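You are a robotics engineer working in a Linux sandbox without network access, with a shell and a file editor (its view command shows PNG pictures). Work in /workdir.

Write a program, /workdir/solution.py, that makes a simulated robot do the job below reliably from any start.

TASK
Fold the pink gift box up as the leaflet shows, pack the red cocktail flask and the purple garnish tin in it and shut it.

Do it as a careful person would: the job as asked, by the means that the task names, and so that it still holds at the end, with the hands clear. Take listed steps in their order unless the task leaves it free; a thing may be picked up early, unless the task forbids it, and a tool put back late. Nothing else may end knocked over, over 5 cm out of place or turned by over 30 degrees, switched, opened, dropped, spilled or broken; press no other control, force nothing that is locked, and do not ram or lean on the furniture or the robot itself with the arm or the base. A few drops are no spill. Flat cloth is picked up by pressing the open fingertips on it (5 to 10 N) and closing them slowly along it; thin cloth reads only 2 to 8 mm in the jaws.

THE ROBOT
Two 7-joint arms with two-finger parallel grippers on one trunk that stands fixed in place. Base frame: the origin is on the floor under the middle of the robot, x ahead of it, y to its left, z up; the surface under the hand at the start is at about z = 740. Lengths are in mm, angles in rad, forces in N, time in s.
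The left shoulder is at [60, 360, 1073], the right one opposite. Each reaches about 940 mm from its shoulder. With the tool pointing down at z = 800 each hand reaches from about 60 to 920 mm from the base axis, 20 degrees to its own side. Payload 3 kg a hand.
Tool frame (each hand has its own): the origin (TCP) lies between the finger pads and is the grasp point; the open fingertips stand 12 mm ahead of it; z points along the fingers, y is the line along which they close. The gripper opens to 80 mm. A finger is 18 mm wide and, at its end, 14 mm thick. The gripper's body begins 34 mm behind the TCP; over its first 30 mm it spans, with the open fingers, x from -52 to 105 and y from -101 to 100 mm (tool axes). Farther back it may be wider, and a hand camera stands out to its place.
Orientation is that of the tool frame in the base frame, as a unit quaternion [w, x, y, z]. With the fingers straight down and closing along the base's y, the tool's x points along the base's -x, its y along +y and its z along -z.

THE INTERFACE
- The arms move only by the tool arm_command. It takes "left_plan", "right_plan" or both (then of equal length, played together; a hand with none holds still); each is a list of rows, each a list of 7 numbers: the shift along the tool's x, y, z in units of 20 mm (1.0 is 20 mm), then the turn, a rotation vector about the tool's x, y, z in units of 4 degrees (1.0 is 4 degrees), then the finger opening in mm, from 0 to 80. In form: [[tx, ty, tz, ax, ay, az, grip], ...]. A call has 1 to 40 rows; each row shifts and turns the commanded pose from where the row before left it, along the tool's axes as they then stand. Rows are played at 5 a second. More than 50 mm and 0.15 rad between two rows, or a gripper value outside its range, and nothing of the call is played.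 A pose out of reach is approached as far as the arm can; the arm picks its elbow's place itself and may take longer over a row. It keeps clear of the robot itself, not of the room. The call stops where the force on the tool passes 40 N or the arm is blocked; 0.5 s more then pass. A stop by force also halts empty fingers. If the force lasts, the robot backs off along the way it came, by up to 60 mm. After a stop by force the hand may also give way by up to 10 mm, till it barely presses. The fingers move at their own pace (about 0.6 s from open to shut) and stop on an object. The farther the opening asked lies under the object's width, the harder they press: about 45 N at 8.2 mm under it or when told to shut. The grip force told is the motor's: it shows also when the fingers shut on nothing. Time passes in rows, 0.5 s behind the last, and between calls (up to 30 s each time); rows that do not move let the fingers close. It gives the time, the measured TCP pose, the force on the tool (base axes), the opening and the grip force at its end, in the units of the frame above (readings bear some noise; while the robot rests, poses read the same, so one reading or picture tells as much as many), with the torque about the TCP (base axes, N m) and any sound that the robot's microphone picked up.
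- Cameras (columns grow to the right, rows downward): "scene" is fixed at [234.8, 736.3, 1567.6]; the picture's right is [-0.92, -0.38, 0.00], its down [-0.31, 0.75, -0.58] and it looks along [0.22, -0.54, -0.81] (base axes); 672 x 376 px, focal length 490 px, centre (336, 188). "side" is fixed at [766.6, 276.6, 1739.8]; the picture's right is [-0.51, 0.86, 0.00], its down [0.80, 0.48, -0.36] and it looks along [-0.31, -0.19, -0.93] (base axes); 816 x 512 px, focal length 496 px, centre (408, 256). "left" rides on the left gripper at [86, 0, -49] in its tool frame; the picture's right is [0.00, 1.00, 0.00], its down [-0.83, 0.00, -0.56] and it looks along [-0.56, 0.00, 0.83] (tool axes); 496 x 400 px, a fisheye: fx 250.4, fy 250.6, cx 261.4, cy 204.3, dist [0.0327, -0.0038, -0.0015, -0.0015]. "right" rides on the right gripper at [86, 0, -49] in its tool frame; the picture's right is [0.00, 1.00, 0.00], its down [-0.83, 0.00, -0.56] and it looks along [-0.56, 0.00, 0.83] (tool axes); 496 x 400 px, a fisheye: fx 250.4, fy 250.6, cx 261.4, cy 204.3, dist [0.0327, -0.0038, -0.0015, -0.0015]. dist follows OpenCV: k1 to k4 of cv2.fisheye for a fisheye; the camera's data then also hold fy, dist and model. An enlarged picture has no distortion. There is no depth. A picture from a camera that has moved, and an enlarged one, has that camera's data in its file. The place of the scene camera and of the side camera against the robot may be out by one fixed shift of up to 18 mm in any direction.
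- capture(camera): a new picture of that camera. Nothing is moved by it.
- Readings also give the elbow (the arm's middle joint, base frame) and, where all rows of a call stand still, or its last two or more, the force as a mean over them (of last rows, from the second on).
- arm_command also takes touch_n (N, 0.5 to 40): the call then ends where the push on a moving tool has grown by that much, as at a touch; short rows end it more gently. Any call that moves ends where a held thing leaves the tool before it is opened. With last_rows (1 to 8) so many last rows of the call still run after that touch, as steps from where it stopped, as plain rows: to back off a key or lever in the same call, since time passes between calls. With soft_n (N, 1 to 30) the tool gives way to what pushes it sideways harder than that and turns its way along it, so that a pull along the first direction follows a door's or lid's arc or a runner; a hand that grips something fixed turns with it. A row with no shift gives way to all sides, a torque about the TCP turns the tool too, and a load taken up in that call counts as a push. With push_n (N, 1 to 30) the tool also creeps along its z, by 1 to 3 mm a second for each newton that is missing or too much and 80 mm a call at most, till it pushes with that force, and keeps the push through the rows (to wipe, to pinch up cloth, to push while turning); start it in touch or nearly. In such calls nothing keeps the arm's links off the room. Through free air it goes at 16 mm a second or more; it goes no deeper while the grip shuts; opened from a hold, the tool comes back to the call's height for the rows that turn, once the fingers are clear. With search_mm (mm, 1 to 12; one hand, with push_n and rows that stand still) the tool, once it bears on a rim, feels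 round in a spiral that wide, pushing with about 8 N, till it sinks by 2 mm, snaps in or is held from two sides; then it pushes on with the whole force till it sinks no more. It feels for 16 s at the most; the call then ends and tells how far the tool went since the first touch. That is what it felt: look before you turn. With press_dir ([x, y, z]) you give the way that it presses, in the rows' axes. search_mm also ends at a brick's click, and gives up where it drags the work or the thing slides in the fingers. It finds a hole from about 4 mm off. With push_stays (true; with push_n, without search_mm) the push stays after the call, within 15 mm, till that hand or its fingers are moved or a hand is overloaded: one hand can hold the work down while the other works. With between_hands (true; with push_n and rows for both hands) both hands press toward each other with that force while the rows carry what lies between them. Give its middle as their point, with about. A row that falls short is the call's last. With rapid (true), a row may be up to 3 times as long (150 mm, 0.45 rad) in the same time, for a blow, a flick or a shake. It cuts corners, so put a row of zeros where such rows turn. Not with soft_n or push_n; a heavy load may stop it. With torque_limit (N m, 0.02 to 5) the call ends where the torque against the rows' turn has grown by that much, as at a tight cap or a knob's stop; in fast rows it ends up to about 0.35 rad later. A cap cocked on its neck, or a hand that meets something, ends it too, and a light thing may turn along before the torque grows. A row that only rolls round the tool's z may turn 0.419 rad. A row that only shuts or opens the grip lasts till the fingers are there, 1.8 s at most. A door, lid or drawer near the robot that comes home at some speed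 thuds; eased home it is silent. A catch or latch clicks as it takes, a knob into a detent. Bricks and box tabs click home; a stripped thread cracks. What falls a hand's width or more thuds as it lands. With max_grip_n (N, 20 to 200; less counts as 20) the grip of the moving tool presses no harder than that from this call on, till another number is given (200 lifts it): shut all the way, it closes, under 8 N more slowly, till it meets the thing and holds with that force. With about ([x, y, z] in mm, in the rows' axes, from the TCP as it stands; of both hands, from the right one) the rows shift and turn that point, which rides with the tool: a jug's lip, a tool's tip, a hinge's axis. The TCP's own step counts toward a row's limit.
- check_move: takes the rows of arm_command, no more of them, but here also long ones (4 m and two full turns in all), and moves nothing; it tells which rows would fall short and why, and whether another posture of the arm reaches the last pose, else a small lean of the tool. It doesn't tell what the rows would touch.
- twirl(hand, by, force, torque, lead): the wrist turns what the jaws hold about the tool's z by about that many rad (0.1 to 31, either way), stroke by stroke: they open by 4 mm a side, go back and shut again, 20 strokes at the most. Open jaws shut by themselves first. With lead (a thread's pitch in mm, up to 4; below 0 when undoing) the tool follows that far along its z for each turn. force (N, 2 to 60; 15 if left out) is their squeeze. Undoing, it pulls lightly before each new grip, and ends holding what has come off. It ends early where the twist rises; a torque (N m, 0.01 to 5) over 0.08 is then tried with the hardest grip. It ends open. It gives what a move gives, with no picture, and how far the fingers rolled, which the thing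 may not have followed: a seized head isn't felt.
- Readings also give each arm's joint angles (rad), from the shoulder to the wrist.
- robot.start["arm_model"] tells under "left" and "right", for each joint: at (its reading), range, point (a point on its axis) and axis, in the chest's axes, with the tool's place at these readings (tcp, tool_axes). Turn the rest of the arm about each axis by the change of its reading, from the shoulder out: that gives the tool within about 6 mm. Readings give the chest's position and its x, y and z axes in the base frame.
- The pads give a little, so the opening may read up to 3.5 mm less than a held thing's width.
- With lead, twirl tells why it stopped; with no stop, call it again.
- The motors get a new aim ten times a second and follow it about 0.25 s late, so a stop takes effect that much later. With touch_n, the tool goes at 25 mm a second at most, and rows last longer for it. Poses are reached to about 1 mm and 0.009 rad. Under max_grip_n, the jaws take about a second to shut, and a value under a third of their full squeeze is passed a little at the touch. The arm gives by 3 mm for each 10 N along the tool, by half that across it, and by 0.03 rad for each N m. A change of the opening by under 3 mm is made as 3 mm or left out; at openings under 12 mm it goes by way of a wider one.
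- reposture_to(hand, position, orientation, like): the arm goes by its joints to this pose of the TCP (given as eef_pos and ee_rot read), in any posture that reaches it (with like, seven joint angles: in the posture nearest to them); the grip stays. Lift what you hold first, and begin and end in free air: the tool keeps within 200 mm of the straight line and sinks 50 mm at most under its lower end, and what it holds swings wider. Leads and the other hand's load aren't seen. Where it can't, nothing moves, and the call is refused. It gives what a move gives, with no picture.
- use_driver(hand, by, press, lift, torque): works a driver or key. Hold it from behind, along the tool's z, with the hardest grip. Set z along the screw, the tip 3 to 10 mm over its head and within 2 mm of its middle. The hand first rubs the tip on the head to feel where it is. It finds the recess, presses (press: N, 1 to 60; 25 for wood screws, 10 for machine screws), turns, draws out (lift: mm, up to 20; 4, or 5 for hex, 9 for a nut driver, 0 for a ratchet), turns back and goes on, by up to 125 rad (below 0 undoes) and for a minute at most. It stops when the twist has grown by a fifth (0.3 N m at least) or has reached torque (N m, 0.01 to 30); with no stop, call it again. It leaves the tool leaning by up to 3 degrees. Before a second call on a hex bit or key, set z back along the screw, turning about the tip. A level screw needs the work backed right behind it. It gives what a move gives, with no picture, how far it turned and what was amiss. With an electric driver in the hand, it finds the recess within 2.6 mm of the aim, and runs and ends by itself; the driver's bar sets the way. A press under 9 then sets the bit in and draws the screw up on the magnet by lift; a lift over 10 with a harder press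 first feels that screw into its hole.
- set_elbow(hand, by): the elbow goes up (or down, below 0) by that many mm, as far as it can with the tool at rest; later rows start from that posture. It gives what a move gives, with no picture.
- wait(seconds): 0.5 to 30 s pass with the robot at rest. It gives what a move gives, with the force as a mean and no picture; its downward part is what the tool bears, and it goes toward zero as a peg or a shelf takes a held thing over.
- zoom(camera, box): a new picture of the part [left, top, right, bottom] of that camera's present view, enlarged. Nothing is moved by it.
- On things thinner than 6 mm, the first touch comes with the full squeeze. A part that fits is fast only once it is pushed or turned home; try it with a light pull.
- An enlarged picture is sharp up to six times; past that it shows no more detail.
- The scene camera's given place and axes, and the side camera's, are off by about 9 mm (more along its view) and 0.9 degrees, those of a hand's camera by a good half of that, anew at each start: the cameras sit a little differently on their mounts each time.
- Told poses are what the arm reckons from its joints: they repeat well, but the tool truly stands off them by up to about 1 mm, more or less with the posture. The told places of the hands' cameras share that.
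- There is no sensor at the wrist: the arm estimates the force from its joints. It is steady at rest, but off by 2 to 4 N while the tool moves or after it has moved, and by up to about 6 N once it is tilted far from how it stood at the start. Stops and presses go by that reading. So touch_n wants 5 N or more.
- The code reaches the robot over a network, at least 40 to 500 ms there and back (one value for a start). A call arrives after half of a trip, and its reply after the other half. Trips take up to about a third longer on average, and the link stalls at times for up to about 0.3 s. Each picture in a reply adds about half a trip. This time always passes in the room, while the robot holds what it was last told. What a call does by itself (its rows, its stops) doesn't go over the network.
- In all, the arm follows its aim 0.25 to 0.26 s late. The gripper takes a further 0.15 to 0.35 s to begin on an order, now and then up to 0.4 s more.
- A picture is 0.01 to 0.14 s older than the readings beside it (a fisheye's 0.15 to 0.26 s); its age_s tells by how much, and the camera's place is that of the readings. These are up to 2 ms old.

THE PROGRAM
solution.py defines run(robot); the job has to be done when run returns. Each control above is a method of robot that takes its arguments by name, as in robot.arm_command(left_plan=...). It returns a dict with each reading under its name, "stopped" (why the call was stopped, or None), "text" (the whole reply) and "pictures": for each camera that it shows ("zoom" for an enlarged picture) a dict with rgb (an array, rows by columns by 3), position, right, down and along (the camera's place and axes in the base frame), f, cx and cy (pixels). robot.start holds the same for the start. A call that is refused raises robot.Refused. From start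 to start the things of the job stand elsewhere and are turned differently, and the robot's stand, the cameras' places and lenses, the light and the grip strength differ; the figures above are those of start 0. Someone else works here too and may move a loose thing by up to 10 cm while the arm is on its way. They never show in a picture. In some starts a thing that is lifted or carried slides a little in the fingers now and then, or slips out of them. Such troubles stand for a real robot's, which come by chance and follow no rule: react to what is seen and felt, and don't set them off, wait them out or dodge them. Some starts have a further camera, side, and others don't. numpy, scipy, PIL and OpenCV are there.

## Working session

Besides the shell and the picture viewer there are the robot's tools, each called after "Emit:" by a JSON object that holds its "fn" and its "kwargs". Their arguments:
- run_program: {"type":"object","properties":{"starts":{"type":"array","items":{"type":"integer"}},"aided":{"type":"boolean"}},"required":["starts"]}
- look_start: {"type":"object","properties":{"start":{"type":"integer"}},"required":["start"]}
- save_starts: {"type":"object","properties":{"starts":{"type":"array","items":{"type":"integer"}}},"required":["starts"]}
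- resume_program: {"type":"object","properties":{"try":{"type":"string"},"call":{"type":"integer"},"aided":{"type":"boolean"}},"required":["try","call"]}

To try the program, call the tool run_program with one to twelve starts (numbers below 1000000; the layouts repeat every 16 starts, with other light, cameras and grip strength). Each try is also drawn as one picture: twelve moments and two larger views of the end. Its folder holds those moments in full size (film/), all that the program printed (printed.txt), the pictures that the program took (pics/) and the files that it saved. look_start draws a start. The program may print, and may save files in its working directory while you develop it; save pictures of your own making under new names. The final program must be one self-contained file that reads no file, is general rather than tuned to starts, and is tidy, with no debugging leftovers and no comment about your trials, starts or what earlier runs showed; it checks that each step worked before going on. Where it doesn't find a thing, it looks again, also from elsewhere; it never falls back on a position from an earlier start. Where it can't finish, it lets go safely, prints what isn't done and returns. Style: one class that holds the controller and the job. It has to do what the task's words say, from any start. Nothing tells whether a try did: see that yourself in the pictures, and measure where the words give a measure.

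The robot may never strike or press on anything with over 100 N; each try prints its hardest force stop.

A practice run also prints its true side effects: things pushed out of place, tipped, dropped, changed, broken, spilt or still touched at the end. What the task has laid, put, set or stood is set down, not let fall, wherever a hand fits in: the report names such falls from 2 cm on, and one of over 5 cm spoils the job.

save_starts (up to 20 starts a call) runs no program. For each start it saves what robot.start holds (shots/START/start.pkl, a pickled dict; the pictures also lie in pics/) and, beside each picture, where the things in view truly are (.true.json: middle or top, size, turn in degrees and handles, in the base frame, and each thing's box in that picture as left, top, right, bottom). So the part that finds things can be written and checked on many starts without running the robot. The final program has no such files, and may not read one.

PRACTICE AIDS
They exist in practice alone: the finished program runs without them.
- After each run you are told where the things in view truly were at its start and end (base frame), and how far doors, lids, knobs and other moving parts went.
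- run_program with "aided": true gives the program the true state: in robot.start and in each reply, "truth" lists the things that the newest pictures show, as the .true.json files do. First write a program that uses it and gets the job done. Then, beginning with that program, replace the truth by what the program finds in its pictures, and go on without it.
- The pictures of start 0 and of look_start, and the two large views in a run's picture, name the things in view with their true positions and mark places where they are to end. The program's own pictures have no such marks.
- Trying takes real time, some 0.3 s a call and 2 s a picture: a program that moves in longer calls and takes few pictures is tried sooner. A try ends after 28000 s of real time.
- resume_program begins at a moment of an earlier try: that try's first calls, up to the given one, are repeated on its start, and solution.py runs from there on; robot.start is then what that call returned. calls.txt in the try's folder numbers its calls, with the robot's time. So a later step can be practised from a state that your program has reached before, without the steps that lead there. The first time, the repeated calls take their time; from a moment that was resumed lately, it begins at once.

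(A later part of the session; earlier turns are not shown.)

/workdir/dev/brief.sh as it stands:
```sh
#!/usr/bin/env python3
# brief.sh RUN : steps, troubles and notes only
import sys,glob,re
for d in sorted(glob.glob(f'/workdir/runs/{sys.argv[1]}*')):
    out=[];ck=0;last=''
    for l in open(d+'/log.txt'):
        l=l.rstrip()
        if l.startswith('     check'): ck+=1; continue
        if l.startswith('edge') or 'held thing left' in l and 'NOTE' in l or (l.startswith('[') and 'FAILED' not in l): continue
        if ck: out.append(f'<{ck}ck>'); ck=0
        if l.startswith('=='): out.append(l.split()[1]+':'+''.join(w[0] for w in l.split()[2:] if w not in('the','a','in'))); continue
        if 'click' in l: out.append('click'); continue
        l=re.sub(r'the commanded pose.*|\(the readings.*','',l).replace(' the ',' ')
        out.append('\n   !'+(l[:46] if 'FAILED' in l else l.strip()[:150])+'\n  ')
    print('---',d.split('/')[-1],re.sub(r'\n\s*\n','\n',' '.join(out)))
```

Emit:
{"fn": "run_program", "kwargs": {"starts": [64,65,66,67,68,69,70,71], "aided": true}}

```text
start 64: the program ran to its end; ended at 834 s after 520 calls; force stops 0; side effects: none; picture: runs/062_start64/film.png
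truly, at the start (base frame, mm): pink gift box middle [458.0, 306.0, 741.0], turned -176.0 degrees; red cocktail flask middle [666.0, -131.0, 749.0], turned -35.0 degrees; pink gift box inside top [458.0, 304.0, 743.0], turned -176.0 degrees; purple garnish tin middle [408.0, -93.0, 748.0], turned 162.0 degrees; pink gift box wall top middle [448.0, 444.0, 741.0], turned to -0.0 degrees (shut 90.0, open 0.0); pink gift box front wall middle [450.0, 414.0, 741.0], turned to -0.0 degrees (shut 90.0, open 0.0); pink gift box inner wall middle [446.0, 473.0, 741.0], turned to -0.0 degrees (shut 90.0, open 0.0); pink gift box left front ear middle [553.0, 421.0, 741.0], turned to -0.0 degrees (shut 90.0, open 0.0); pink gift box right front ear middle [348.0, 406.0, 741.0], turned to -0.0 degrees (shut 90.0, open 0.0); pink gift box left side middle [561.0, 314.0, 741.0], turned to -0.0 degrees (shut 90.0, open 0.0); pink gift box lid flap middle [481.0, -3.0, 741.0], turned to 0.0 degrees (shut 90.0, open 0.0); pink gift box right side middle [355.0, 298.0, 741.0], turned to -0.0 degrees (shut 90.0, open 0.0); pink gift box lid middle [474.0, 95.0, 741.0], turned to 0.0 degrees (shut 90.0, open 0.0); pink gift box left lid wing middle [567.0, 99.0, 741.0], turned to 0.0 degrees (shut 90.0, open 0.0); leaflet middle [780.0, 341.0, 873.0], turned -88.0 degrees; pink gift box back wall middle [466.0, 198.0, 741.0], turned to -0.0 degrees (shut 90.0, open 0.0)
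truly, at the end (base frame, mm): pink gift box middle [458.0, 159.0, 741.0], turned 178.0 degrees; pink gift box inside top [458.0, 157.0, 743.0], turned 178.0 degrees; purple garnish tin middle [456.0, 118.0, 751.0], turned 69.0 degrees; pink gift box wall top middle [460.0, 237.0, 795.0], turned to 88.5 degrees (shut 90.0, open 0.0); pink gift box back wall middle [455.0, 76.0, 768.0], turned to 87.6 degrees (shut 90.0, open 0.0); pink gift box right back ear middle [408.0, 81.0, 768.0], turned to 89.5 degrees (shut 90.0, open 0.0); pink gift box left back ear middle [503.0, 79.0, 768.0], turned to 89.4 degrees (shut 90.0, open 0.0); pink gift box front wall middle [460.0, 240.0, 768.0], turned to 89.5 degrees (shut 90.0, open 0.0); pink gift box right front ear middle [413.0, 238.0, 768.0], turned to 89.6 degrees (shut 90.0, open 0.0); pink gift box lid flap middle [460.0, 229.0, 774.0], turned to 87.7 degrees (shut 90.0, open 0.0); pink gift box inner wall middle [460.0, 233.0, 768.0], turned to 90.7 degrees (shut 90.0, open 0.0); pink gift box left front ear middle [508.0, 235.0, 768.0], turned to 89.6 degrees (shut 90.0, open 0.0); blue almond dish middle [550.0, 765.0, 754.0], turned -90.0 degrees; pink gift box lid middle [458.0, 151.0, 795.0], turned to 92.0 degrees (shut 90.0, open 0.0); leaflet middle [780.0, 341.0, 873.0], turned -88.0 degrees; pink gift box right lid wing middle [386.0, 157.0, 775.0], turned to 90.1 degrees (shut 90.0, open 0.0)
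truly, parts that move: pink gift box wall top turns from 90 (shut) to 0 (open) degrees: -0 at the start, -0.5 to 98 on the way, 88.5 at the end; pink gift box front wall turns from 90 (shut) to 0 (open) degrees: -0 at the start, -2.1 to 90.5 on the way, 89.5 at the end; pink gift box inner wall turns from 90 (shut) to 0 (open) degrees: -0 at the start, -0.4 to 106.2 on the way, 90.7 at the end; pink gift box left front ear turns from 90 (shut) to 0 (open) degrees: -0 at the start, -0 to 141.3 on the way, 89.6 at the end; pink gift box right front ear turns from 90 (shut) to 0 (open) degrees: -0 at the start, -0 to 140.6 on the way, 89.6 at the end; pink gift box left side turns from 90 (shut) to 0 (open) degrees: -0 at the start, -0 to 133.1 on the way, 89.3 at the end; pink gift box lid flap turns from 90 (shut) to 0 (open) degrees: 0 at the start, -12.5 to 114.8 on the way, 87.7 at the end; pink gift box right side turns from 90 (shut) to 0 (open) degrees: -0 at the start, -0.1 to 126.7 on the way, 89.9 at the end

start 65: the program ran to its end; ended at 987 s after 508 calls; force stops 0; side effects: none; picture: runs/062_start65/film.png
truly, at the start (base frame, mm): pink gift box middle [545.0, 201.0, 741.0], turned -163.0 degrees; red cocktail flask middle [483.0, -146.0, 749.0], turned 141.0 degrees; pink gift box inside top [546.0, 199.0, 743.0], turned -163.0 degrees; purple garnish tin middle [730.0, -186.0, 748.0], turned -81.0 degrees; pink gift box lid flap middle [634.0, -96.0, 741.0], turned to 0.0 degrees (shut 90.0, open 0.0); leaflet middle [840.0, 371.0, 873.0], turned -88.0 degrees; pink gift box left front ear middle [614.0, 333.0, 741.0], turned to -0.0 degrees (shut 90.0, open 0.0); pink gift box left side middle [644.0, 230.0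, 741.0], turned to -0.0 degrees (shut 90.0, open 0.0); pink gift box front wall middle [515.0, 305.0, 741.0], turned to -0.0 degrees (shut 90.0, open 0.0); pink gift box wall top middle [506.0, 333.0, 741.0], turned to -0.0 degrees (shut 90.0, open 0.0); pink gift box inner wall middle [498.0, 362.0, 741.0], turned to -0.0 degrees (shut 90.0, open 0.0); pink gift box left back ear middle [675.0, 127.0, 741.0], turned to 0.0 degrees (shut 90.0, open 0.0); pink gift box lid middle [606.0, -2.0, 741.0], turned to 0.0 degrees (shut 90.0, open 0.0); pink gift box right lid wing middle [518.0, -31.0, 741.0], turned to 0.0 degrees (shut 90.0, open 0.0); pink gift box back wall middle [576.0, 97.0, 741.0], turned to -0.0 degrees (shut 90.0, open 0.0); pink gift box left lid wing middle [695.0, 22.0, 741.0], turned to 0.0 degrees (shut 90.0, open 0.0)
truly, at the end (base frame, mm): pink gift box middle [503.0, 180.0, 741.0], turned 178.0 degrees; red cocktail flask middle [500.0, 202.0, 752.0], turned -92.0 degrees; pink gift box inside top [503.0, 179.0, 743.0], turned 178.0 degrees; purple garnish tin middle [500.0, 145.0, 751.0], turned -173.0 degrees; pink gift box wall top middle [506.0, 259.0, 795.0], turned to 89.0 degrees (shut 90.0, open 0.0); pink gift box right front ear middle [458.0, 260.0, 768.0], turned to 89.6 degrees (shut 90.0, open 0.0); pink gift box front wall middle [506.0, 262.0, 768.0], turned to 89.5 degrees (shut 90.0, open 0.0); pink gift box lid flap middle [505.0, 250.0, 774.0], turned to 87.7 degrees (shut 90.0, open 0.0); pink gift box inner wall middle [505.0, 255.0, 768.0], turned to 90.2 degrees (shut 90.0, open 0.0); pink gift box left front ear middle [553.0, 257.0, 768.0], turned to 89.6 degrees (shut 90.0, open 0.0); pink gift box right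 back ear middle [454.0, 103.0, 768.0], turned to 89.5 degrees (shut 90.0, open 0.0); pink gift box back wall middle [501.0, 98.0, 768.0], turned to 87.6 degrees (shut 90.0, open 0.0); pink gift box left back ear middle [548.0, 100.0, 768.0], turned to 89.4 degrees (shut 90.0, open 0.0); pink gift box lid middle [503.0, 173.0, 795.0], turned to 92.0 degrees (shut 90.0, open 0.0); pink gift box right lid wing middle [431.0, 179.0, 775.0], turned to 89.9 degrees (shut 90.0, open 0.0); blue almond dish middle [600.0, 765.0, 754.0], turned -90.0 degrees
truly, parts that move: pink gift box lid flap turns from 90 (shut) to 0 (open) degrees: 0 at the start, -9.9 to 117.2 on the way, 87.7 at the end; pink gift box left front ear turns from 90 (shut) to 0 (open) degrees: -0 at the start, -0 to 137.6 on the way, 89.6 at the end; pink gift box left side turns from 90 (shut) to 0 (open) degrees: -0 at the start, -0 to 133.5 on the way, 89.3 at the end; pink gift box front wall turns from 90 (shut) to 0 (open) degrees: -0 at the start, -0.5 to 90.5 on the way, 89.5 at the end; pink gift box wall top turns from 90 (shut) to 0 (open) degrees: -0 at the start, -0 to 98 on the way, 89 at the end; pink gift box inner wall turns from 90 (shut) to 0 (open) degrees: -0 at the start, -0 to 110.6 on the way, 90.2 at the end; pink gift box left back ear turns from 90 (shut) to 0 (open) degrees: 0 at the start, -0.3 to 140.9 on the way, 89.4 at the end; pink gift box lid turns from 90 (shut) to 0 (open) degrees: 0 at the start, -0.2 to 92 on the way, 92 at the end

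start 66: the program ran to its end; ended at 1004 s after 546 calls; force stops 0; side effects: none; picture: runs/062_start66/film.png
truly, at the start (base frame, mm): pink gift box middle [555.0, 152.0, 741.0], turned -168.0 degrees; red cocktail flask middle [618.0, -227.0, 749.0], turned -91.0 degrees; pink gift box inside top [555.0, 150.0, 743.0], turned -168.0 degrees; purple garnish tin middle [444.0, -122.0, 748.0], turned -172.0 degrees; pink gift box right front ear middle [431.0, 235.0, 741.0], turned to -0.0 degrees (shut 90.0, open 0.0); pink gift box front wall middle [531.0, 258.0, 741.0], turned to -0.0 degrees (shut 90.0, open 0.0); pink gift box wall top middle [525.0, 287.0, 741.0], turned to -0.0 degrees (shut 90.0, open 0.0); pink gift box inner wall middle [518.0, 315.0, 741.0], turned to -0.0 degrees (shut 90.0, open 0.0); pink gift box lid flap middle [622.0, -150.0, 741.0], turned to 0.0 degrees (shut 90.0, open 0.0); pink gift box right side middle [454.0, 129.0, 741.0], turned to -0.0 degrees (shut 90.0, open 0.0); pink gift box left front ear middle [632.0, 279.0, 741.0], turned to -0.0 degrees (shut 90.0, open 0.0); pink gift box lid middle [600.0, -54.0, 741.0], turned to 0.0 degrees (shut 90.0, open 0.0); pink gift box right lid wing middle [511.0, -78.0, 741.0], turned to 0.0 degrees (shut 90.0, open 0.0); pink gift box left side middle [655.0, 174.0, 741.0], turned to -0.0 degrees (shut 90.0, open 0.0); pink gift box left lid wing middle [691.0, -38.0, 741.0], turned to 0.0 degrees (shut 90.0, open 0.0); pink gift box right back ear middle [477.0, 25.0, 741.0], turned to 0.0 degrees (shut 90.0, open 0.0)
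truly, at the end (base frame, mm): pink gift box middle [498.0, 188.0, 741.0], turned 178.0 degrees; red cocktail flask middle [494.0, 206.0, 752.0], turned -92.0 degrees; pink gift box inside top [498.0, 186.0, 743.0], turned 178.0 degrees; purple garnish tin middle [495.0, 150.0, 751.0], turned 94.0 degrees; pink gift box wall top middle [501.0, 266.0, 795.0], turned to 89.7 degrees (shut 90.0, open 0.0); red oak chip tin middle [495.0, 720.0, 763.0], turned -90.0 degrees; pink gift box right front ear middle [454.0, 268.0, 768.0], turned to 89.6 degrees (shut 90.0, open 0.0); pink gift box front wall middle [501.0, 269.0, 768.0], turned to 89.5 degrees (shut 90.0, open 0.0); pink gift box lid flap middle [501.0, 258.0, 773.0], turned to 88.0 degrees (shut 90.0, open 0.0); pink gift box inner wall middle [501.0, 262.0, 768.0], turned to 89.5 degrees (shut 90.0, open 0.0); pink gift box left front ear middle [549.0, 264.0, 768.0], turned to 89.6 degrees (shut 90.0, open 0.0); blue almond dish middle [600.0, 715.0, 754.0], turned -90.0 degrees; pink gift box back wall middle [494.0, 105.0, 768.0], turned to 88.0 degrees (shut 90.0, open 0.0); pink gift box right back ear middle [447.0, 111.0, 768.0], turned to 89.5 degrees (shut 90.0, open 0.0); pink gift box left back ear middle [542.0, 107.0, 768.0], turned to 89.5 degrees (shut 90.0, open 0.0); pink gift box lid middle [498.0, 181.0, 795.0], turned to 91.8 degrees (shut 90.0, open 0.0)
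truly, parts that move: pink gift box right front ear turns from 90 (shut) to 0 (open) degrees: -0 at the start, -0 to 140 on the way, 89.6 at the end; pink gift box front wall turns from 90 (shut) to 0 (open) degrees: -0 at the start, -1.8 to 90.5 on the way, 89.5 at the end; pink gift box wall top turns from 90 (shut) to 0 (open) degrees: -0 at the start, -0.4 to 97.8 on the way, 89.7 at the end; pink gift box inner wall turns from 90 (shut) to 0 (open) degrees: -0 at the start, -0.3 to 101.9 on the way, 89.5 at the end; pink gift box lid flap turns from 90 (shut) to 0 (open) degrees: 0 at the start, -8.2 to 113.1 on the way, 88 at the end; pink gift box right side turns from 90 (shut) to 0 (open) degrees: -0 at the start, -0 to 126.5 on the way, 89.9 at the end; pink gift box left front ear turns from 90 (shut) to 0 (open) degrees: -0 at the start, -0 to 138 on the way, 89.6 at the end; pink gift box lid turns from 90 (shut) to 0 (open) degrees: 0 at the start, -0.3 to 91.8 on the way, 91.8 at the end

start 67: the program ran to its end; ended at 972 s after 602 calls; force stops 0; side effects: none; picture: runs/062_start67/film.png
truly, at the start (base frame, mm): pink gift box middle [649.0, 300.0, 741.0], turned 17.0 degrees; red cocktail flask middle [631.0, -22.0, 749.0], turned 77.0 degrees; pink gift box inside top [649.0, 301.0, 743.0], turned 17.0 degrees; purple garnish tin middle [865.0, 46.0, 748.0], turned 150.0 degrees; pink gift box left back ear middle [519.0, 371.0, 741.0], turned to 0.0 degrees (shut 90.0, open 0.0); pink gift box left lid wing middle [497.0, 477.0, 741.0], turned to 0.0 degrees (shut 90.0, open 0.0); pink gift box back wall middle [617.0, 403.0, 741.0], turned to -0.0 degrees (shut 90.0, open 0.0); pink gift box lid middle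 [586.0, 501.0, 741.0], turned to 0.0 degrees (shut 90.0, open 0.0); pink gift box left side middle [551.0, 269.0, 741.0], turned to -0.0 degrees (shut 90.0, open 0.0); pink gift box lid flap middle [557.0, 595.0, 741.0], turned to 0.0 degrees (shut 90.0, open 0.0); pink gift box right lid wing middle [673.0, 532.0, 741.0], turned to 0.0 degrees (shut 90.0, open 0.0); pink gift box right back ear middle [715.0, 433.0, 741.0], turned to 0.0 degrees (shut 90.0, open 0.0); pink gift box left front ear middle [583.0, 166.0, 741.0], turned to -0.0 degrees (shut 90.0, open 0.0); pink gift box right side middle [748.0, 330.0, 741.0], turned to -0.0 degrees (shut 90.0, open 0.0); pink gift box front wall middle [682.0, 196.0, 741.0], turned to -0.0 degrees (shut 90.0, open 0.0); pink gift box wall top middle [690.0, 168.0, 741.0], turned to -0.0 degrees (shut 90.0, open 0.0)
truly, at the end (base frame, mm): pink gift box middle [559.0, 199.0, 741.0], turned -179.0 degrees; red cocktail flask middle [557.0, 219.0, 752.0], turned 91.0 degrees; pink gift box inside top [559.0, 198.0, 743.0], turned -179.0 degrees; purple garnish tin middle [560.0, 160.0, 751.0], turned 64.0 degrees; pink gift box wall top middle [558.0, 278.0, 795.0], turned to 87.4 degrees (shut 90.0, open 0.0); pink gift box right front ear middle [511.0, 277.0, 768.0], turned to 89.6 degrees (shut 90.0, open 0.0); pink gift box front wall middle [558.0, 281.0, 768.0], turned to 89.5 degrees (shut 90.0, open 0.0); pink gift box lid flap middle [558.0, 270.0, 774.0], turned to 88.2 degrees (shut 90.0, open 0.0); pink gift box inner wall middle [558.0, 274.0, 769.0], turned to 91.8 degrees (shut 90.0, open 0.0); pink gift box left front ear middle [605.0, 279.0, 768.0], turned to 89.6 degrees (shut 90.0, open 0.0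); pink gift box right back ear middle [513.0, 120.0, 768.0], turned to 89.5 degrees (shut 90.0, open 0.0); pink gift box right lid wing middle [487.0, 195.0, 775.0], turned to 88.9 degrees (shut 90.0, open 0.0); pink gift box right side middle [483.0, 198.0, 768.0], turned to 90.2 degrees (shut 90.0, open 0.0); pink gift box lid middle [559.0, 193.0, 795.0], turned to 91.5 degrees (shut 90.0, open 0.0); pink gift box back wall middle [561.0, 117.0, 768.0], turned to 88.0 degrees (shut 90.0, open 0.0); red oak chip tin middle [545.0, 820.0, 763.0], turned -90.0 degrees
truly, parts that move: pink gift box left back ear turns from 90 (shut) to 0 (open) degrees: 0 at the start, 0 to 141.5 on the way, 89.5 at the end; pink gift box left lid wing turns from 90 (shut) to 0 (open) degrees: 0 at the start, 0 to 151.7 on the way, 90.6 at the end; pink gift box back wall turns from 90 (shut) to 0 (open) degrees: -0 at the start, -1.6 to 90.5 on the way, 88 at the end; pink gift box lid turns from 90 (shut) to 0 (open) degrees: 0 at the start, -0.6 to 91.5 on the way, 91.5 at the end; pink gift box left side turns from 90 (shut) to 0 (open) degrees: -0 at the start, -0 to 126.4 on the way, 89.2 at the end; pink gift box lid flap turns from 90 (shut) to 0 (open) degrees: 0 at the start, -9.3 to 112.5 on the way, 88.2 at the end; pink gift box right lid wing turns from 90 (shut) to 0 (open) degrees: 0 at the start, -0.1 to 149.1 on the way, 88.9 at the end; pink gift box right back ear turns from 90 (shut) to 0 (open) degrees: 0 at the start, 0 to 138.6 on the way, 89.5 at the end

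start 68: the program ran to its end; ended at 885 s after 458 calls; force stops 0; side effects: none; picture: runs/062_start68/film.png
truly, at the start (base frame, mm): pink gift box middle [671.0, 89.0, 741.0], turned -160.0 degrees; red cocktail flask middle [585.0, -340.0, 749.0], turned -5.0 degrees; pink gift box inside top [671.0, 87.0, 743.0], turned -160.0 degrees; purple garnish tin middle [791.0, -290.0, 748.0], turned 149.0 degrees; pink gift box right front ear middle [536.0, 153.0, 741.0], turned to -0.0 degrees (shut 90.0, open 0.0); pink gift box right side middle [574.0, 53.0, 741.0], turned to -0.0 degrees (shut 90.0, open 0.0); pink gift box front wall middle [633.0, 190.0, 741.0], turned to -0.0 degrees (shut 90.0, open 0.0); pink gift box wall top middle [622.0, 218.0, 741.0], turned to -0.0 degrees (shut 90.0, open 0.0); pink gift box inner wall middle [612.0, 246.0, 741.0], turned to -0.0 degrees (shut 90.0, open 0.0); pink gift box right back ear middle [612.0, -48.0, 741.0], turned to 0.0 degrees (shut 90.0, open 0.0); pink gift box left front ear middle [729.0, 225.0, 741.0], turned to -0.0 degrees (shut 90.0, open 0.0); pink gift box back wall middle [708.0, -13.0, 741.0], turned to -0.0 degrees (shut 90.0, open 0.0); pink gift box left side middle [767.0, 125.0, 741.0], turned to -0.0 degrees (shut 90.0, open 0.0); pink gift box left back ear middle [805.0, 24.0, 741.0], turned to 0.0 degrees (shut 90.0, open 0.0); pink gift box right lid wing middle [659.0, -145.0, 741.0], turned to 0.0 degrees (shut 90.0, open 0.0); pink gift box lid middle [744.0, -109.0, 741.0], turned to 0.0 degrees (shut 90.0, open 0.0)
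truly, at the end (base frame, mm): pink gift box middle [591.0, 174.0, 741.0], turned -178.0 degrees; red cocktail flask middle [586.0, 195.0, 752.0], turned -88.0 degrees; pink gift box inside top [591.0, 172.0, 743.0], turned -178.0 degrees; purple garnish tin middle [592.0, 132.0, 751.0], turned 61.0 degrees; red oak chip tin middle [595.0, 620.0, 763.0], turned -90.0 degrees; pink gift box wall top middle [588.0, 252.0, 795.0], turned to 89.1 degrees (shut 90.0, open 0.0); oak smoker top middle [592.0, 713.0, 759.0], turned -90.0 degrees; pink gift box front wall middle [588.0, 255.0, 768.0], turned to 89.5 degrees (shut 90.0, open 0.0); pink gift box right back ear middle [547.0, 93.0, 768.0], turned to 89.5 degrees (shut 90.0, open 0.0); pink gift box lid flap middle [589.0, 244.0, 776.0], turned to 88.3 degrees (shut 90.0, open 0.0); pink gift box inner wall middle [588.0, 248.0, 768.0], turned to 90.1 degrees (shut 90.0, open 0.0); blue almond dish middle [700.0, 615.0, 754.0], turned -90.0 degrees; pink gift box back wall middle [594.0, 91.0, 768.0], turned to 87.6 degrees (shut 90.0, open 0.0); pink gift box left front ear middle [636.0, 254.0, 768.0], turned to 89.6 degrees (shut 90.0, open 0.0); small whisky glass middle [700.0, 697.0, 780.0], turned -90.0 degrees; pink gift box right lid wing middle [519.0, 168.0, 776.0], turned to 88.4 degrees (shut 90.0, open 0.0)
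truly, parts that move: pink gift box right front ear turns from 90 (shut) to 0 (open) degrees: -0 at the start, -0 to 139.6 on the way, 89.6 at the end; pink gift box right side turns from 90 (shut) to 0 (open) degrees: -0 at the start, -0 to 126.8 on the way, 90 at the end; pink gift box front wall turns from 90 (shut) to 0 (open) degrees: -0 at the start, -2.1 to 90.5 on the way, 89.5 at the end; pink gift box wall top turns from 90 (shut) to 0 (open) degrees: -0 at the start, -0.5 to 97.9 on the way, 89.1 at the end; pink gift box inner wall turns from 90 (shut) to 0 (open) degrees: -0 at the start, -0.4 to 103.1 on the way, 90.1 at the end; pink gift box right back ear turns from 90 (shut) to 0 (open) degrees: 0 at the start, 0 to 138.5 on the way, 89.5 at the end; pink gift box left front ear turns from 90 (shut) to 0 (open) degrees: -0 at the start, -0.1 to 139.5 on the way, 89.6 at the end; pink gift box back wall turns from 90 (shut) to 0 (open) degrees: -0 at the start, -0.3 to 90.5 on the way, 87.6 at the end

start 69: the program ran to its end; ended at 856 s after 449 calls; force stops 0; side effects: none; picture: runs/062_start69/film.png
truly, at the start (base frame, mm): pink gift box middle [588.0, 75.0, 741.0], turned 172.0 degrees; red cocktail flask middle [637.0, -339.0, 749.0], turned 161.0 degrees; pink gift box inside top [588.0, 73.0, 743.0], turned 172.0 degrees; purple garnish tin middle [532.0, -333.0, 748.0], turned -108.0 degrees; pink gift box right side middle [486.0, 90.0, 741.0], turned to -0.0 degrees (shut 90.0, open 0.0); pink gift box right front ear middle [502.0, 196.0, 741.0], turned to -0.0 degrees (shut 90.0, open 0.0); pink gift box front wall middle [604.0, 182.0, 741.0], turned to -0.0 degrees (shut 90.0, open 0.0);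 pink gift box wall top middle [608.0, 212.0, 741.0], turned to -0.0 degrees (shut 90.0, open 0.0); pink gift box inner wall middle [613.0, 241.0, 741.0], turned to -0.0 degrees (shut 90.0, open 0.0); pink gift box right back ear middle [471.0, -16.0, 741.0], turned to 0.0 degrees (shut 90.0, open 0.0); pink gift box back wall middle [573.0, -32.0, 741.0], turned to -0.0 degrees (shut 90.0, open 0.0); pink gift box lid flap middle [543.0, -231.0, 741.0], turned to 0.0 degrees (shut 90.0, open 0.0); pink gift box left side middle [690.0, 60.0, 741.0], turned to -0.0 degrees (shut 90.0, open 0.0); pink gift box left front ear middle [706.0, 167.0, 741.0], turned to -0.0 degrees (shut 90.0, open 0.0); pink gift box left back ear middle [675.0, -46.0, 741.0], turned to 0.0 degrees (shut 90.0, open 0.0); pink gift box right lid wing middle [466.0, -124.0, 741.0], turned to 0.0 degrees (shut 90.0, open 0.0)
truly, at the end (base frame, mm): pink gift box middle [555.0, 193.0, 741.0], turned -180.0 degrees; red cocktail flask middle [552.0, 216.0, 752.0], turned 89.0 degrees; purple garnish tin middle [555.0, 155.0, 751.0], turned 162.0 degrees; red oak chip tin middle [545.0, 620.0, 763.0], turned -90.0 degrees; pink gift box wall top middle [555.0, 272.0, 795.0], turned to 89.3 degrees (shut 90.0, open 0.0); pink gift box right front ear middle [508.0, 271.0, 768.0], turned to 89.6 degrees (shut 90.0, open 0.0); blue almond dish middle [650.0, 615.0, 754.0], turned -90.0 degrees; oak smoker top middle [542.0, 713.0, 759.0], turned -90.0 degrees; pink gift box front wall middle [555.0, 275.0, 768.0], turned to 89.5 degrees (shut 90.0, open 0.0); pink gift box inner wall middle [555.0, 268.0, 768.0], turned to 89.9 degrees (shut 90.0, open 0.0); pink gift box lid flap middle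 [555.0, 264.0, 771.0], turned to 88.5 degrees (shut 90.0, open 0.0); pink gift box left front ear middle [602.0, 272.0, 768.0], turned to 89.6 degrees (shut 90.0, open 0.0); small whisky glass middle [650.0, 697.0, 780.0], turned -90.0 degrees; pink gift box right back ear middle [509.0, 114.0, 768.0], turned to 89.6 degrees (shut 90.0, open 0.0); pink gift box back wall middle [556.0, 111.0, 768.0], turned to 89.1 degrees (shut 90.0, open 0.0); pink gift box right lid wing middle [484.0, 190.0, 773.0], turned to 90.9 degrees (shut 90.0, open 0.0)
truly, parts that move: pink gift box right side turns from 90 (shut) to 0 (open) degrees: -0 at the start, -0 to 126.2 on the way, 90.2 at the end; pink gift box right front ear turns from 90 (shut) to 0 (open) degrees: -0 at the start, -0 to 137.1 on the way, 89.6 at the end; pink gift box front wall turns from 90 (shut) to 0 (open) degrees: -0 at the start, -0.9 to 90.5 on the way, 89.5 at the end; pink gift box wall top turns from 90 (shut) to 0 (open) degrees: -0 at the start, -0.1 to 97.9 on the way, 89.3 at the end; pink gift box inner wall turns from 90 (shut) to 0 (open) degrees: -0 at the start, -0 to 105.6 on the way, 89.9 at the end; pink gift box right back ear turns from 90 (shut) to 0 (open) degrees: 0 at the start, 0 to 137.4 on the way, 89.6 at the end; pink gift box back wall turns from 90 (shut) to 0 (open) degrees: -0 at the start, -0.3 to 90.5 on the way, 89.1 at the end; pink gift box lid flap turns from 90 (shut) to 0 (open) degrees: 0 at the start, -12.5 to 115.4 on the way, 88.5 at the end

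start 70: the program ran to its end; ended at 829 s after 524 calls; force stops 0; side effects: none; picture: runs/062_start70/film.png
truly, at the start (base frame, mm): pink gift box middle [531.0, 234.0, 741.0], turned 163.0 degrees; red cocktail flask middle [584.0, -161.0, 749.0], turned 16.0 degrees; pink gift box inside top [531.0, 232.0, 743.0], turned 163.0 degrees; purple garnish tin middle [465.0, -153.0, 748.0], turned -42.0 degrees; pink gift box left lid wing middle [556.0, 1.0, 741.0], turned to 0.0 degrees (shut 90.0, open 0.0); pink gift box lid flap middle [440.0, -62.0, 741.0], turned to 0.0 degrees (shut 90.0, open 0.0); pink gift box lid middle [469.0, 32.0, 741.0], turned to -0.0 degrees (shut 90.0, open 0.0); pink gift box wall top middle [572.0, 366.0, 741.0], turned to -0.0 degrees (shut 90.0, open 0.0); pink gift box front wall middle [563.0, 337.0, 741.0], turned to -0.0 degrees (shut 90.0, open 0.0); pink gift box inner wall middle [581.0, 394.0, 741.0], turned to -0.0 degrees (shut 90.0, open 0.0); pink gift box right front ear middle [464.0, 367.0, 741.0], turned to -0.0 degrees (shut 90.0, open 0.0); pink gift box left back ear middle [598.0, 101.0, 741.0], turned to 0.0 degrees (shut 90.0, open 0.0); pink gift box left front ear middle [661.0, 306.0, 741.0], turned to -0.0 degrees (shut 90.0, open 0.0); pink gift box right side middle [432.0, 264.0, 741.0], turned to -0.0 degrees (shut 90.0, open 0.0); pink gift box back wall middle [499.0, 130.0, 741.0], turned to -0.0 degrees (shut 90.0, open 0.0); pink gift box right lid wing middle [379.0, 56.0, 741.0], turned to 0.0 degrees (shut 90.0, open 0.0)
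truly, at the end (base frame, mm): pink gift box middle [493.0, 177.0, 741.0], turned 179.0 degrees; red cocktail flask middle [489.0, 198.0, 752.0], turned -90.0 degrees; pink gift box inside top [493.0, 175.0, 743.0], turned 179.0 degrees; purple garnish tin middle [492.0, 137.0, 751.0], turned -132.0 degrees; pink gift box wall top middle [494.0, 255.0, 795.0], turned to 89.2 degrees (shut 90.0, open 0.0); pink gift box right front ear middle [447.0, 256.0, 768.0], turned to 89.6 degrees (shut 90.0, open 0.0); pink gift box front wall middle [494.0, 259.0, 768.0], turned to 89.5 degrees (shut 90.0, open 0.0); pink gift box lid flap middle [494.0, 247.0, 776.0], turned to 88.5 degrees (shut 90.0, open 0.0); pink gift box inner wall middle [494.0, 252.0, 768.0], turned to 90.0 degrees (shut 90.0, open 0.0); pink gift box left front ear middle [541.0, 255.0, 768.0], turned to 89.6 degrees (shut 90.0, open 0.0); pink gift box back wall middle [492.0, 94.0, 768.0], turned to 87.6 degrees (shut 90.0, open 0.0); pink gift box right back ear middle [445.0, 99.0, 768.0], turned to 89.5 degrees (shut 90.0, open 0.0); pink gift box left back ear middle [539.0, 98.0, 768.0], turned to 89.4 degrees (shut 90.0, open 0.0); pink gift box lid middle [493.0, 170.0, 796.0], turned to 91.0 degrees (shut 90.0, open 0.0); blue almond dish middle [600.0, 765.0, 754.0], turned -90.0 degrees; pink gift box right lid wing middle [421.0, 174.0, 776.0], turned to 90.2 degrees (shut 90.0, open 0.0)
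truly, parts that move: pink gift box left lid wing turns from 90 (shut) to 0 (open) degrees: 0 at the start, 0 to 154.5 on the way, 92.3 at the end; pink gift box lid flap turns from 90 (shut) to 0 (open) degrees: 0 at the start, -8.6 to 114.4 on the way, 88.5 at the end; pink gift box lid turns from 90 (shut) to 0 (open) degrees: -0 at the start, -0.2 to 91 on the way, 91 at the end; pink gift box wall top turns from 90 (shut) to 0 (open) degrees: -0 at the start, -0.6 to 97.9 on the way, 89.2 at the end; pink gift box front wall turns from 90 (shut) to 0 (open) degrees: -0 at the start, -2.2 to 90.6 on the way, 89.5 at the end; pink gift box inner wall turns from 90 (shut) to 0 (open) degrees: -0 at the start, -0.4 to 109 on the way, 90 at the end; pink gift box right front ear turns from 90 (shut) to 0 (open) degrees: -0 at the start, -0 to 141.2 on the way, 89.6 at the end; pink gift box left back ear turns from 90 (shut) to 0 (open) degrees: 0 at the start, -0.2 to 140.6 on the way, 89.4 at the end

start 71: the program ran to its end; ended at 983 s after 591 calls; force stops 0; side effects: none; picture: runs/062_start71/film.png
truly, at the start (base frame, mm): pink gift box middle [638.0, 234.0, 741.0], turned 161.0 degrees; red cocktail flask middle [784.0, -68.0, 749.0], turned -30.0 degrees; pink gift box inside top [638.0, 232.0, 743.0], turned 161.0 degrees; purple garnish tin middle [594.0, -173.0, 748.0], turned -81.0 degrees; pink gift box lid flap middle [540.0, -60.0, 741.0], turned to 0.0 degrees (shut 90.0, open 0.0); pink gift box left lid wing middle [657.0, 1.0, 741.0], turned to 0.0 degrees (shut 90.0, open 0.0); pink gift box lid middle [571.0, 33.0, 741.0], turned to -0.0 degrees (shut 90.0, open 0.0); pink gift box right side middle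 [540.0, 266.0, 741.0], turned to -0.0 degrees (shut 90.0, open 0.0); pink gift box right back ear middle [506.0, 164.0, 741.0], turned to 0.0 degrees (shut 90.0, open 0.0); pink gift box right front ear middle [575.0, 368.0, 741.0], turned to -0.0 degrees (shut 90.0, open 0.0); pink gift box right lid wing middle [482.0, 59.0, 741.0], turned to 0.0 degrees (shut 90.0, open 0.0); pink gift box left back ear middle [702.0, 99.0, 741.0], turned to 0.0 degrees (shut 90.0, open 0.0); pink gift box back wall middle [604.0, 131.0, 741.0], turned to -0.0 degrees (shut 90.0, open 0.0); pink gift box front wall middle [673.0, 336.0, 741.0], turned to -0.0 degrees (shut 90.0, open 0.0); pink gift box wall top middle [682.0, 365.0, 741.0], turned to -0.0 degrees (shut 90.0, open 0.0); pink gift box inner wall middle [691.0, 393.0, 741.0], turned to -0.0 degrees (shut 90.0, open 0.0)
truly, at the end (base frame, mm): pink gift box middle [583.0, 186.0, 741.0], turned -179.0 degrees; red cocktail flask middle [576.0, 205.0, 752.0], turned -89.0 degrees; pink gift box inside top [583.0, 184.0, 743.0], turned -179.0 degrees; purple garnish tin middle [580.0, 149.0, 751.0], turned -173.0 degrees; pink gift box wall top middle [581.0, 264.0, 795.0], turned to 88.2 degrees (shut 90.0, open 0.0); pink gift box right front ear middle [534.0, 263.0, 768.0], turned to 89.6 degrees (shut 90.0, open 0.0); pink gift box front wall middle [581.0, 268.0, 768.0], turned to 89.5 degrees (shut 90.0, open 0.0); pink gift box lid flap middle [581.0, 256.0, 775.0], turned to 88.1 degrees (shut 90.0, open 0.0); pink gift box inner wall middle [581.0, 261.0, 769.0], turned to 91.0 degrees (shut 90.0, open 0.0); pink gift box right back ear middle [537.0, 106.0, 768.0], turned to 89.5 degrees (shut 90.0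, open 0.0); pink gift box left front ear middle [629.0, 265.0, 768.0], turned to 89.6 degrees (shut 90.0, open 0.0); pink gift box back wall middle [584.0, 103.0, 768.0], turned to 87.7 degrees (shut 90.0, open 0.0); pink gift box right lid wing middle [510.0, 181.0, 775.0], turned to 88.4 degrees (shut 90.0, open 0.0); pink gift box right side middle [506.0, 184.0, 768.0], turned to 89.9 degrees (shut 90.0, open 0.0); pink gift box lid middle [583.0, 179.0, 795.0], turned to 91.6 degrees (shut 90.0, open 0.0); pink gift box left back ear middle [632.0, 108.0, 768.0], turned to 89.4 degrees (shut 90.0, open 0.0)
truly, parts that move: pink gift box lid flap turns from 90 (shut) to 0 (open) degrees: 0 at the start, -8.3 to 111.7 on the way, 88.1 at the end; pink gift box left lid wing turns from 90 (shut) to 0 (open) degrees: 0 at the start, 0 to 151.4 on the way, 90.3 at the end; pink gift box lid turns from 90 (shut) to 0 (open) degrees: -0 at the start, -0.2 to 91.6 on the way, 91.6 at the end; pink gift box right side turns from 90 (shut) to 0 (open) degrees: -0 at the start, -0 to 127.1 on the way, 89.9 at the end; pink gift box right back ear turns from 90 (shut) to 0 (open) degrees: 0 at the start, 0 to 143.2 on the way, 89.5 at the end; pink gift box right front ear turns from 90 (shut) to 0 (open) degrees: -0 at the start, -0 to 136.7 on the way, 89.6 at the end; pink gift box right lid wing turns from 90 (shut) to 0 (open) degrees: 0 at the start, -1.1 to 148.2 on the way, 88.4 at the end; pink gift box left back ear turns from 90 (shut) to 0 (open) degrees: 0 at the start, -1 to 140.5 on the way, 89.4 at the end
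```

```bash
cd /workdir; python3 dev/brief.sh 062
```

```text
--- 062_start64 #0:st #20:mr #55:rns <1ck> #82:rfs <1ck> #127:ssu #167:ffe #185:ffe #194:fbe #218:fbe #226:rfw #253:lfw click #284:mr #292:cw #318:cw #365:cf #388:rbw #421:pf #449:pt #471:sl 
   !The box is folded, packed and shut.
   !END 834.5 T(458,159,88) fr90 ri88 in91 ba88 li92 fl88 fe+90 be+90 fe-90 be-89
  
--- 062_start65 #0:st #20:mr #54:rns #81:rfs #122:ssu #162:ffe #180:ffe #189:fbe #213:fbe #221:rfw #246:lfw click #276:mr #284:cw #310:cw #357:cf #380:rbw #413:pf #441:pt #463:sl 
   !The box is folded, packed and shut.
   !END 986.3 T(503,180,88) fr90 ri89 in90 ba88 li92 fl88 s+90 w+90 fe+90 be+90 fe-90 be-89
  
--- 062_start66 #0:st #20:mr #54:rns 
   !raise near side: not done yet
   #112:rfs #153:ssu #193:ffe #211:ffe #220:fbe #245:fbe #253:rfw #278:lfw click #309:mr #317:cw #343:cw #390:cf #413:rbw #446:pf #474:pt #501:sl 
   !The box is folded, packed and shut.
   !END 1003.7 T(498,188,88) fr90 ri90 in90 ba88 li92 fl88 fe+90 be+90 fe-90 be-90
  
--- 062_start67 #0:st #20:mr <44ck> #128:rns <1ck> #153:rfs #196:ssu #236:tbr #262:ffe #280:ffe #289:fbe #313:fbe #322:rfw #348:lfw click #377:mr #383:cw #408:cw #454:cf #477:rbw #510:pf #537:pt #559:sl 
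   !The box is folded, packed and shut.
   !END 971.9 T(559,199,91) fr90 ri87 in92 ba88 li92 fl88 s+90 w+89 fe+90 be+90 fe-90
  
--- 062_start68 #0:st #20:rns #50:rfs #91:ssu #133:ffe #151:ffe #159:fbe #182:fbe #191:rfw #219:lfw click #251:mr #257:cw #283:cw #310:cf #333:rbw #364:pf #392:pt #414:sl 
   !The box is folded, packed and shut.
   !END 884.4 T(591,174,92) fr90 ri89 in90 ba88 fl88 fe+90 be+90 fe-90
  
--- 062_start69 #0:st #20:rns #49:rfs #91:ssu #131:ffe #148:ffe #156:fbe #179:fbe #187:rfw #213:lfw click #244:mr #250:cw #275:cw #300:cf #323:rbw #356:pf #383:pt #405:sl 
   !The box is folded, packed and shut.
   !END 856.4 T(555,193,90) fr90 ri89 in90 ba89 fl88 fe+90 be+90 fe-90
  
--- 062_start70 #0:st #20:mr #83:rns #109:rfs #152:ssu #192:ffe #210:ffe #219:fbe #244:fbe #252:rfw #278:lfw click #310:mr #317:cw #342:cw #367:cf #390:rbw #423:pf #450:pt #479:sl 
   !The box is folded, packed and shut.
   !END 828.9 T(493,177,89) fr90 ri89 in90 ba88 li91 fl88 s+90 w+90 fe+90 be+90 fe-90 be-89
  
--- 062_start71 #0:st #20:mr #90:rns 
   !raise near side: not done yet
   #146:rfs #188:ssu #230:ffe #264:ffe #272:fbe #296:fbe #305:rfw #331:lfw click #363:mr #395:cw #420:cw #445:cf #468:rbw #499:pf #526:pt #548:sl 
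   !The box is folded, packed and shut.
   !END 983.2 T(583,186,91) fr90 ri88 in91 ba88 li92 fl88 s+90 w+88 fe+90 be+90 fe-90 be-89
  
```

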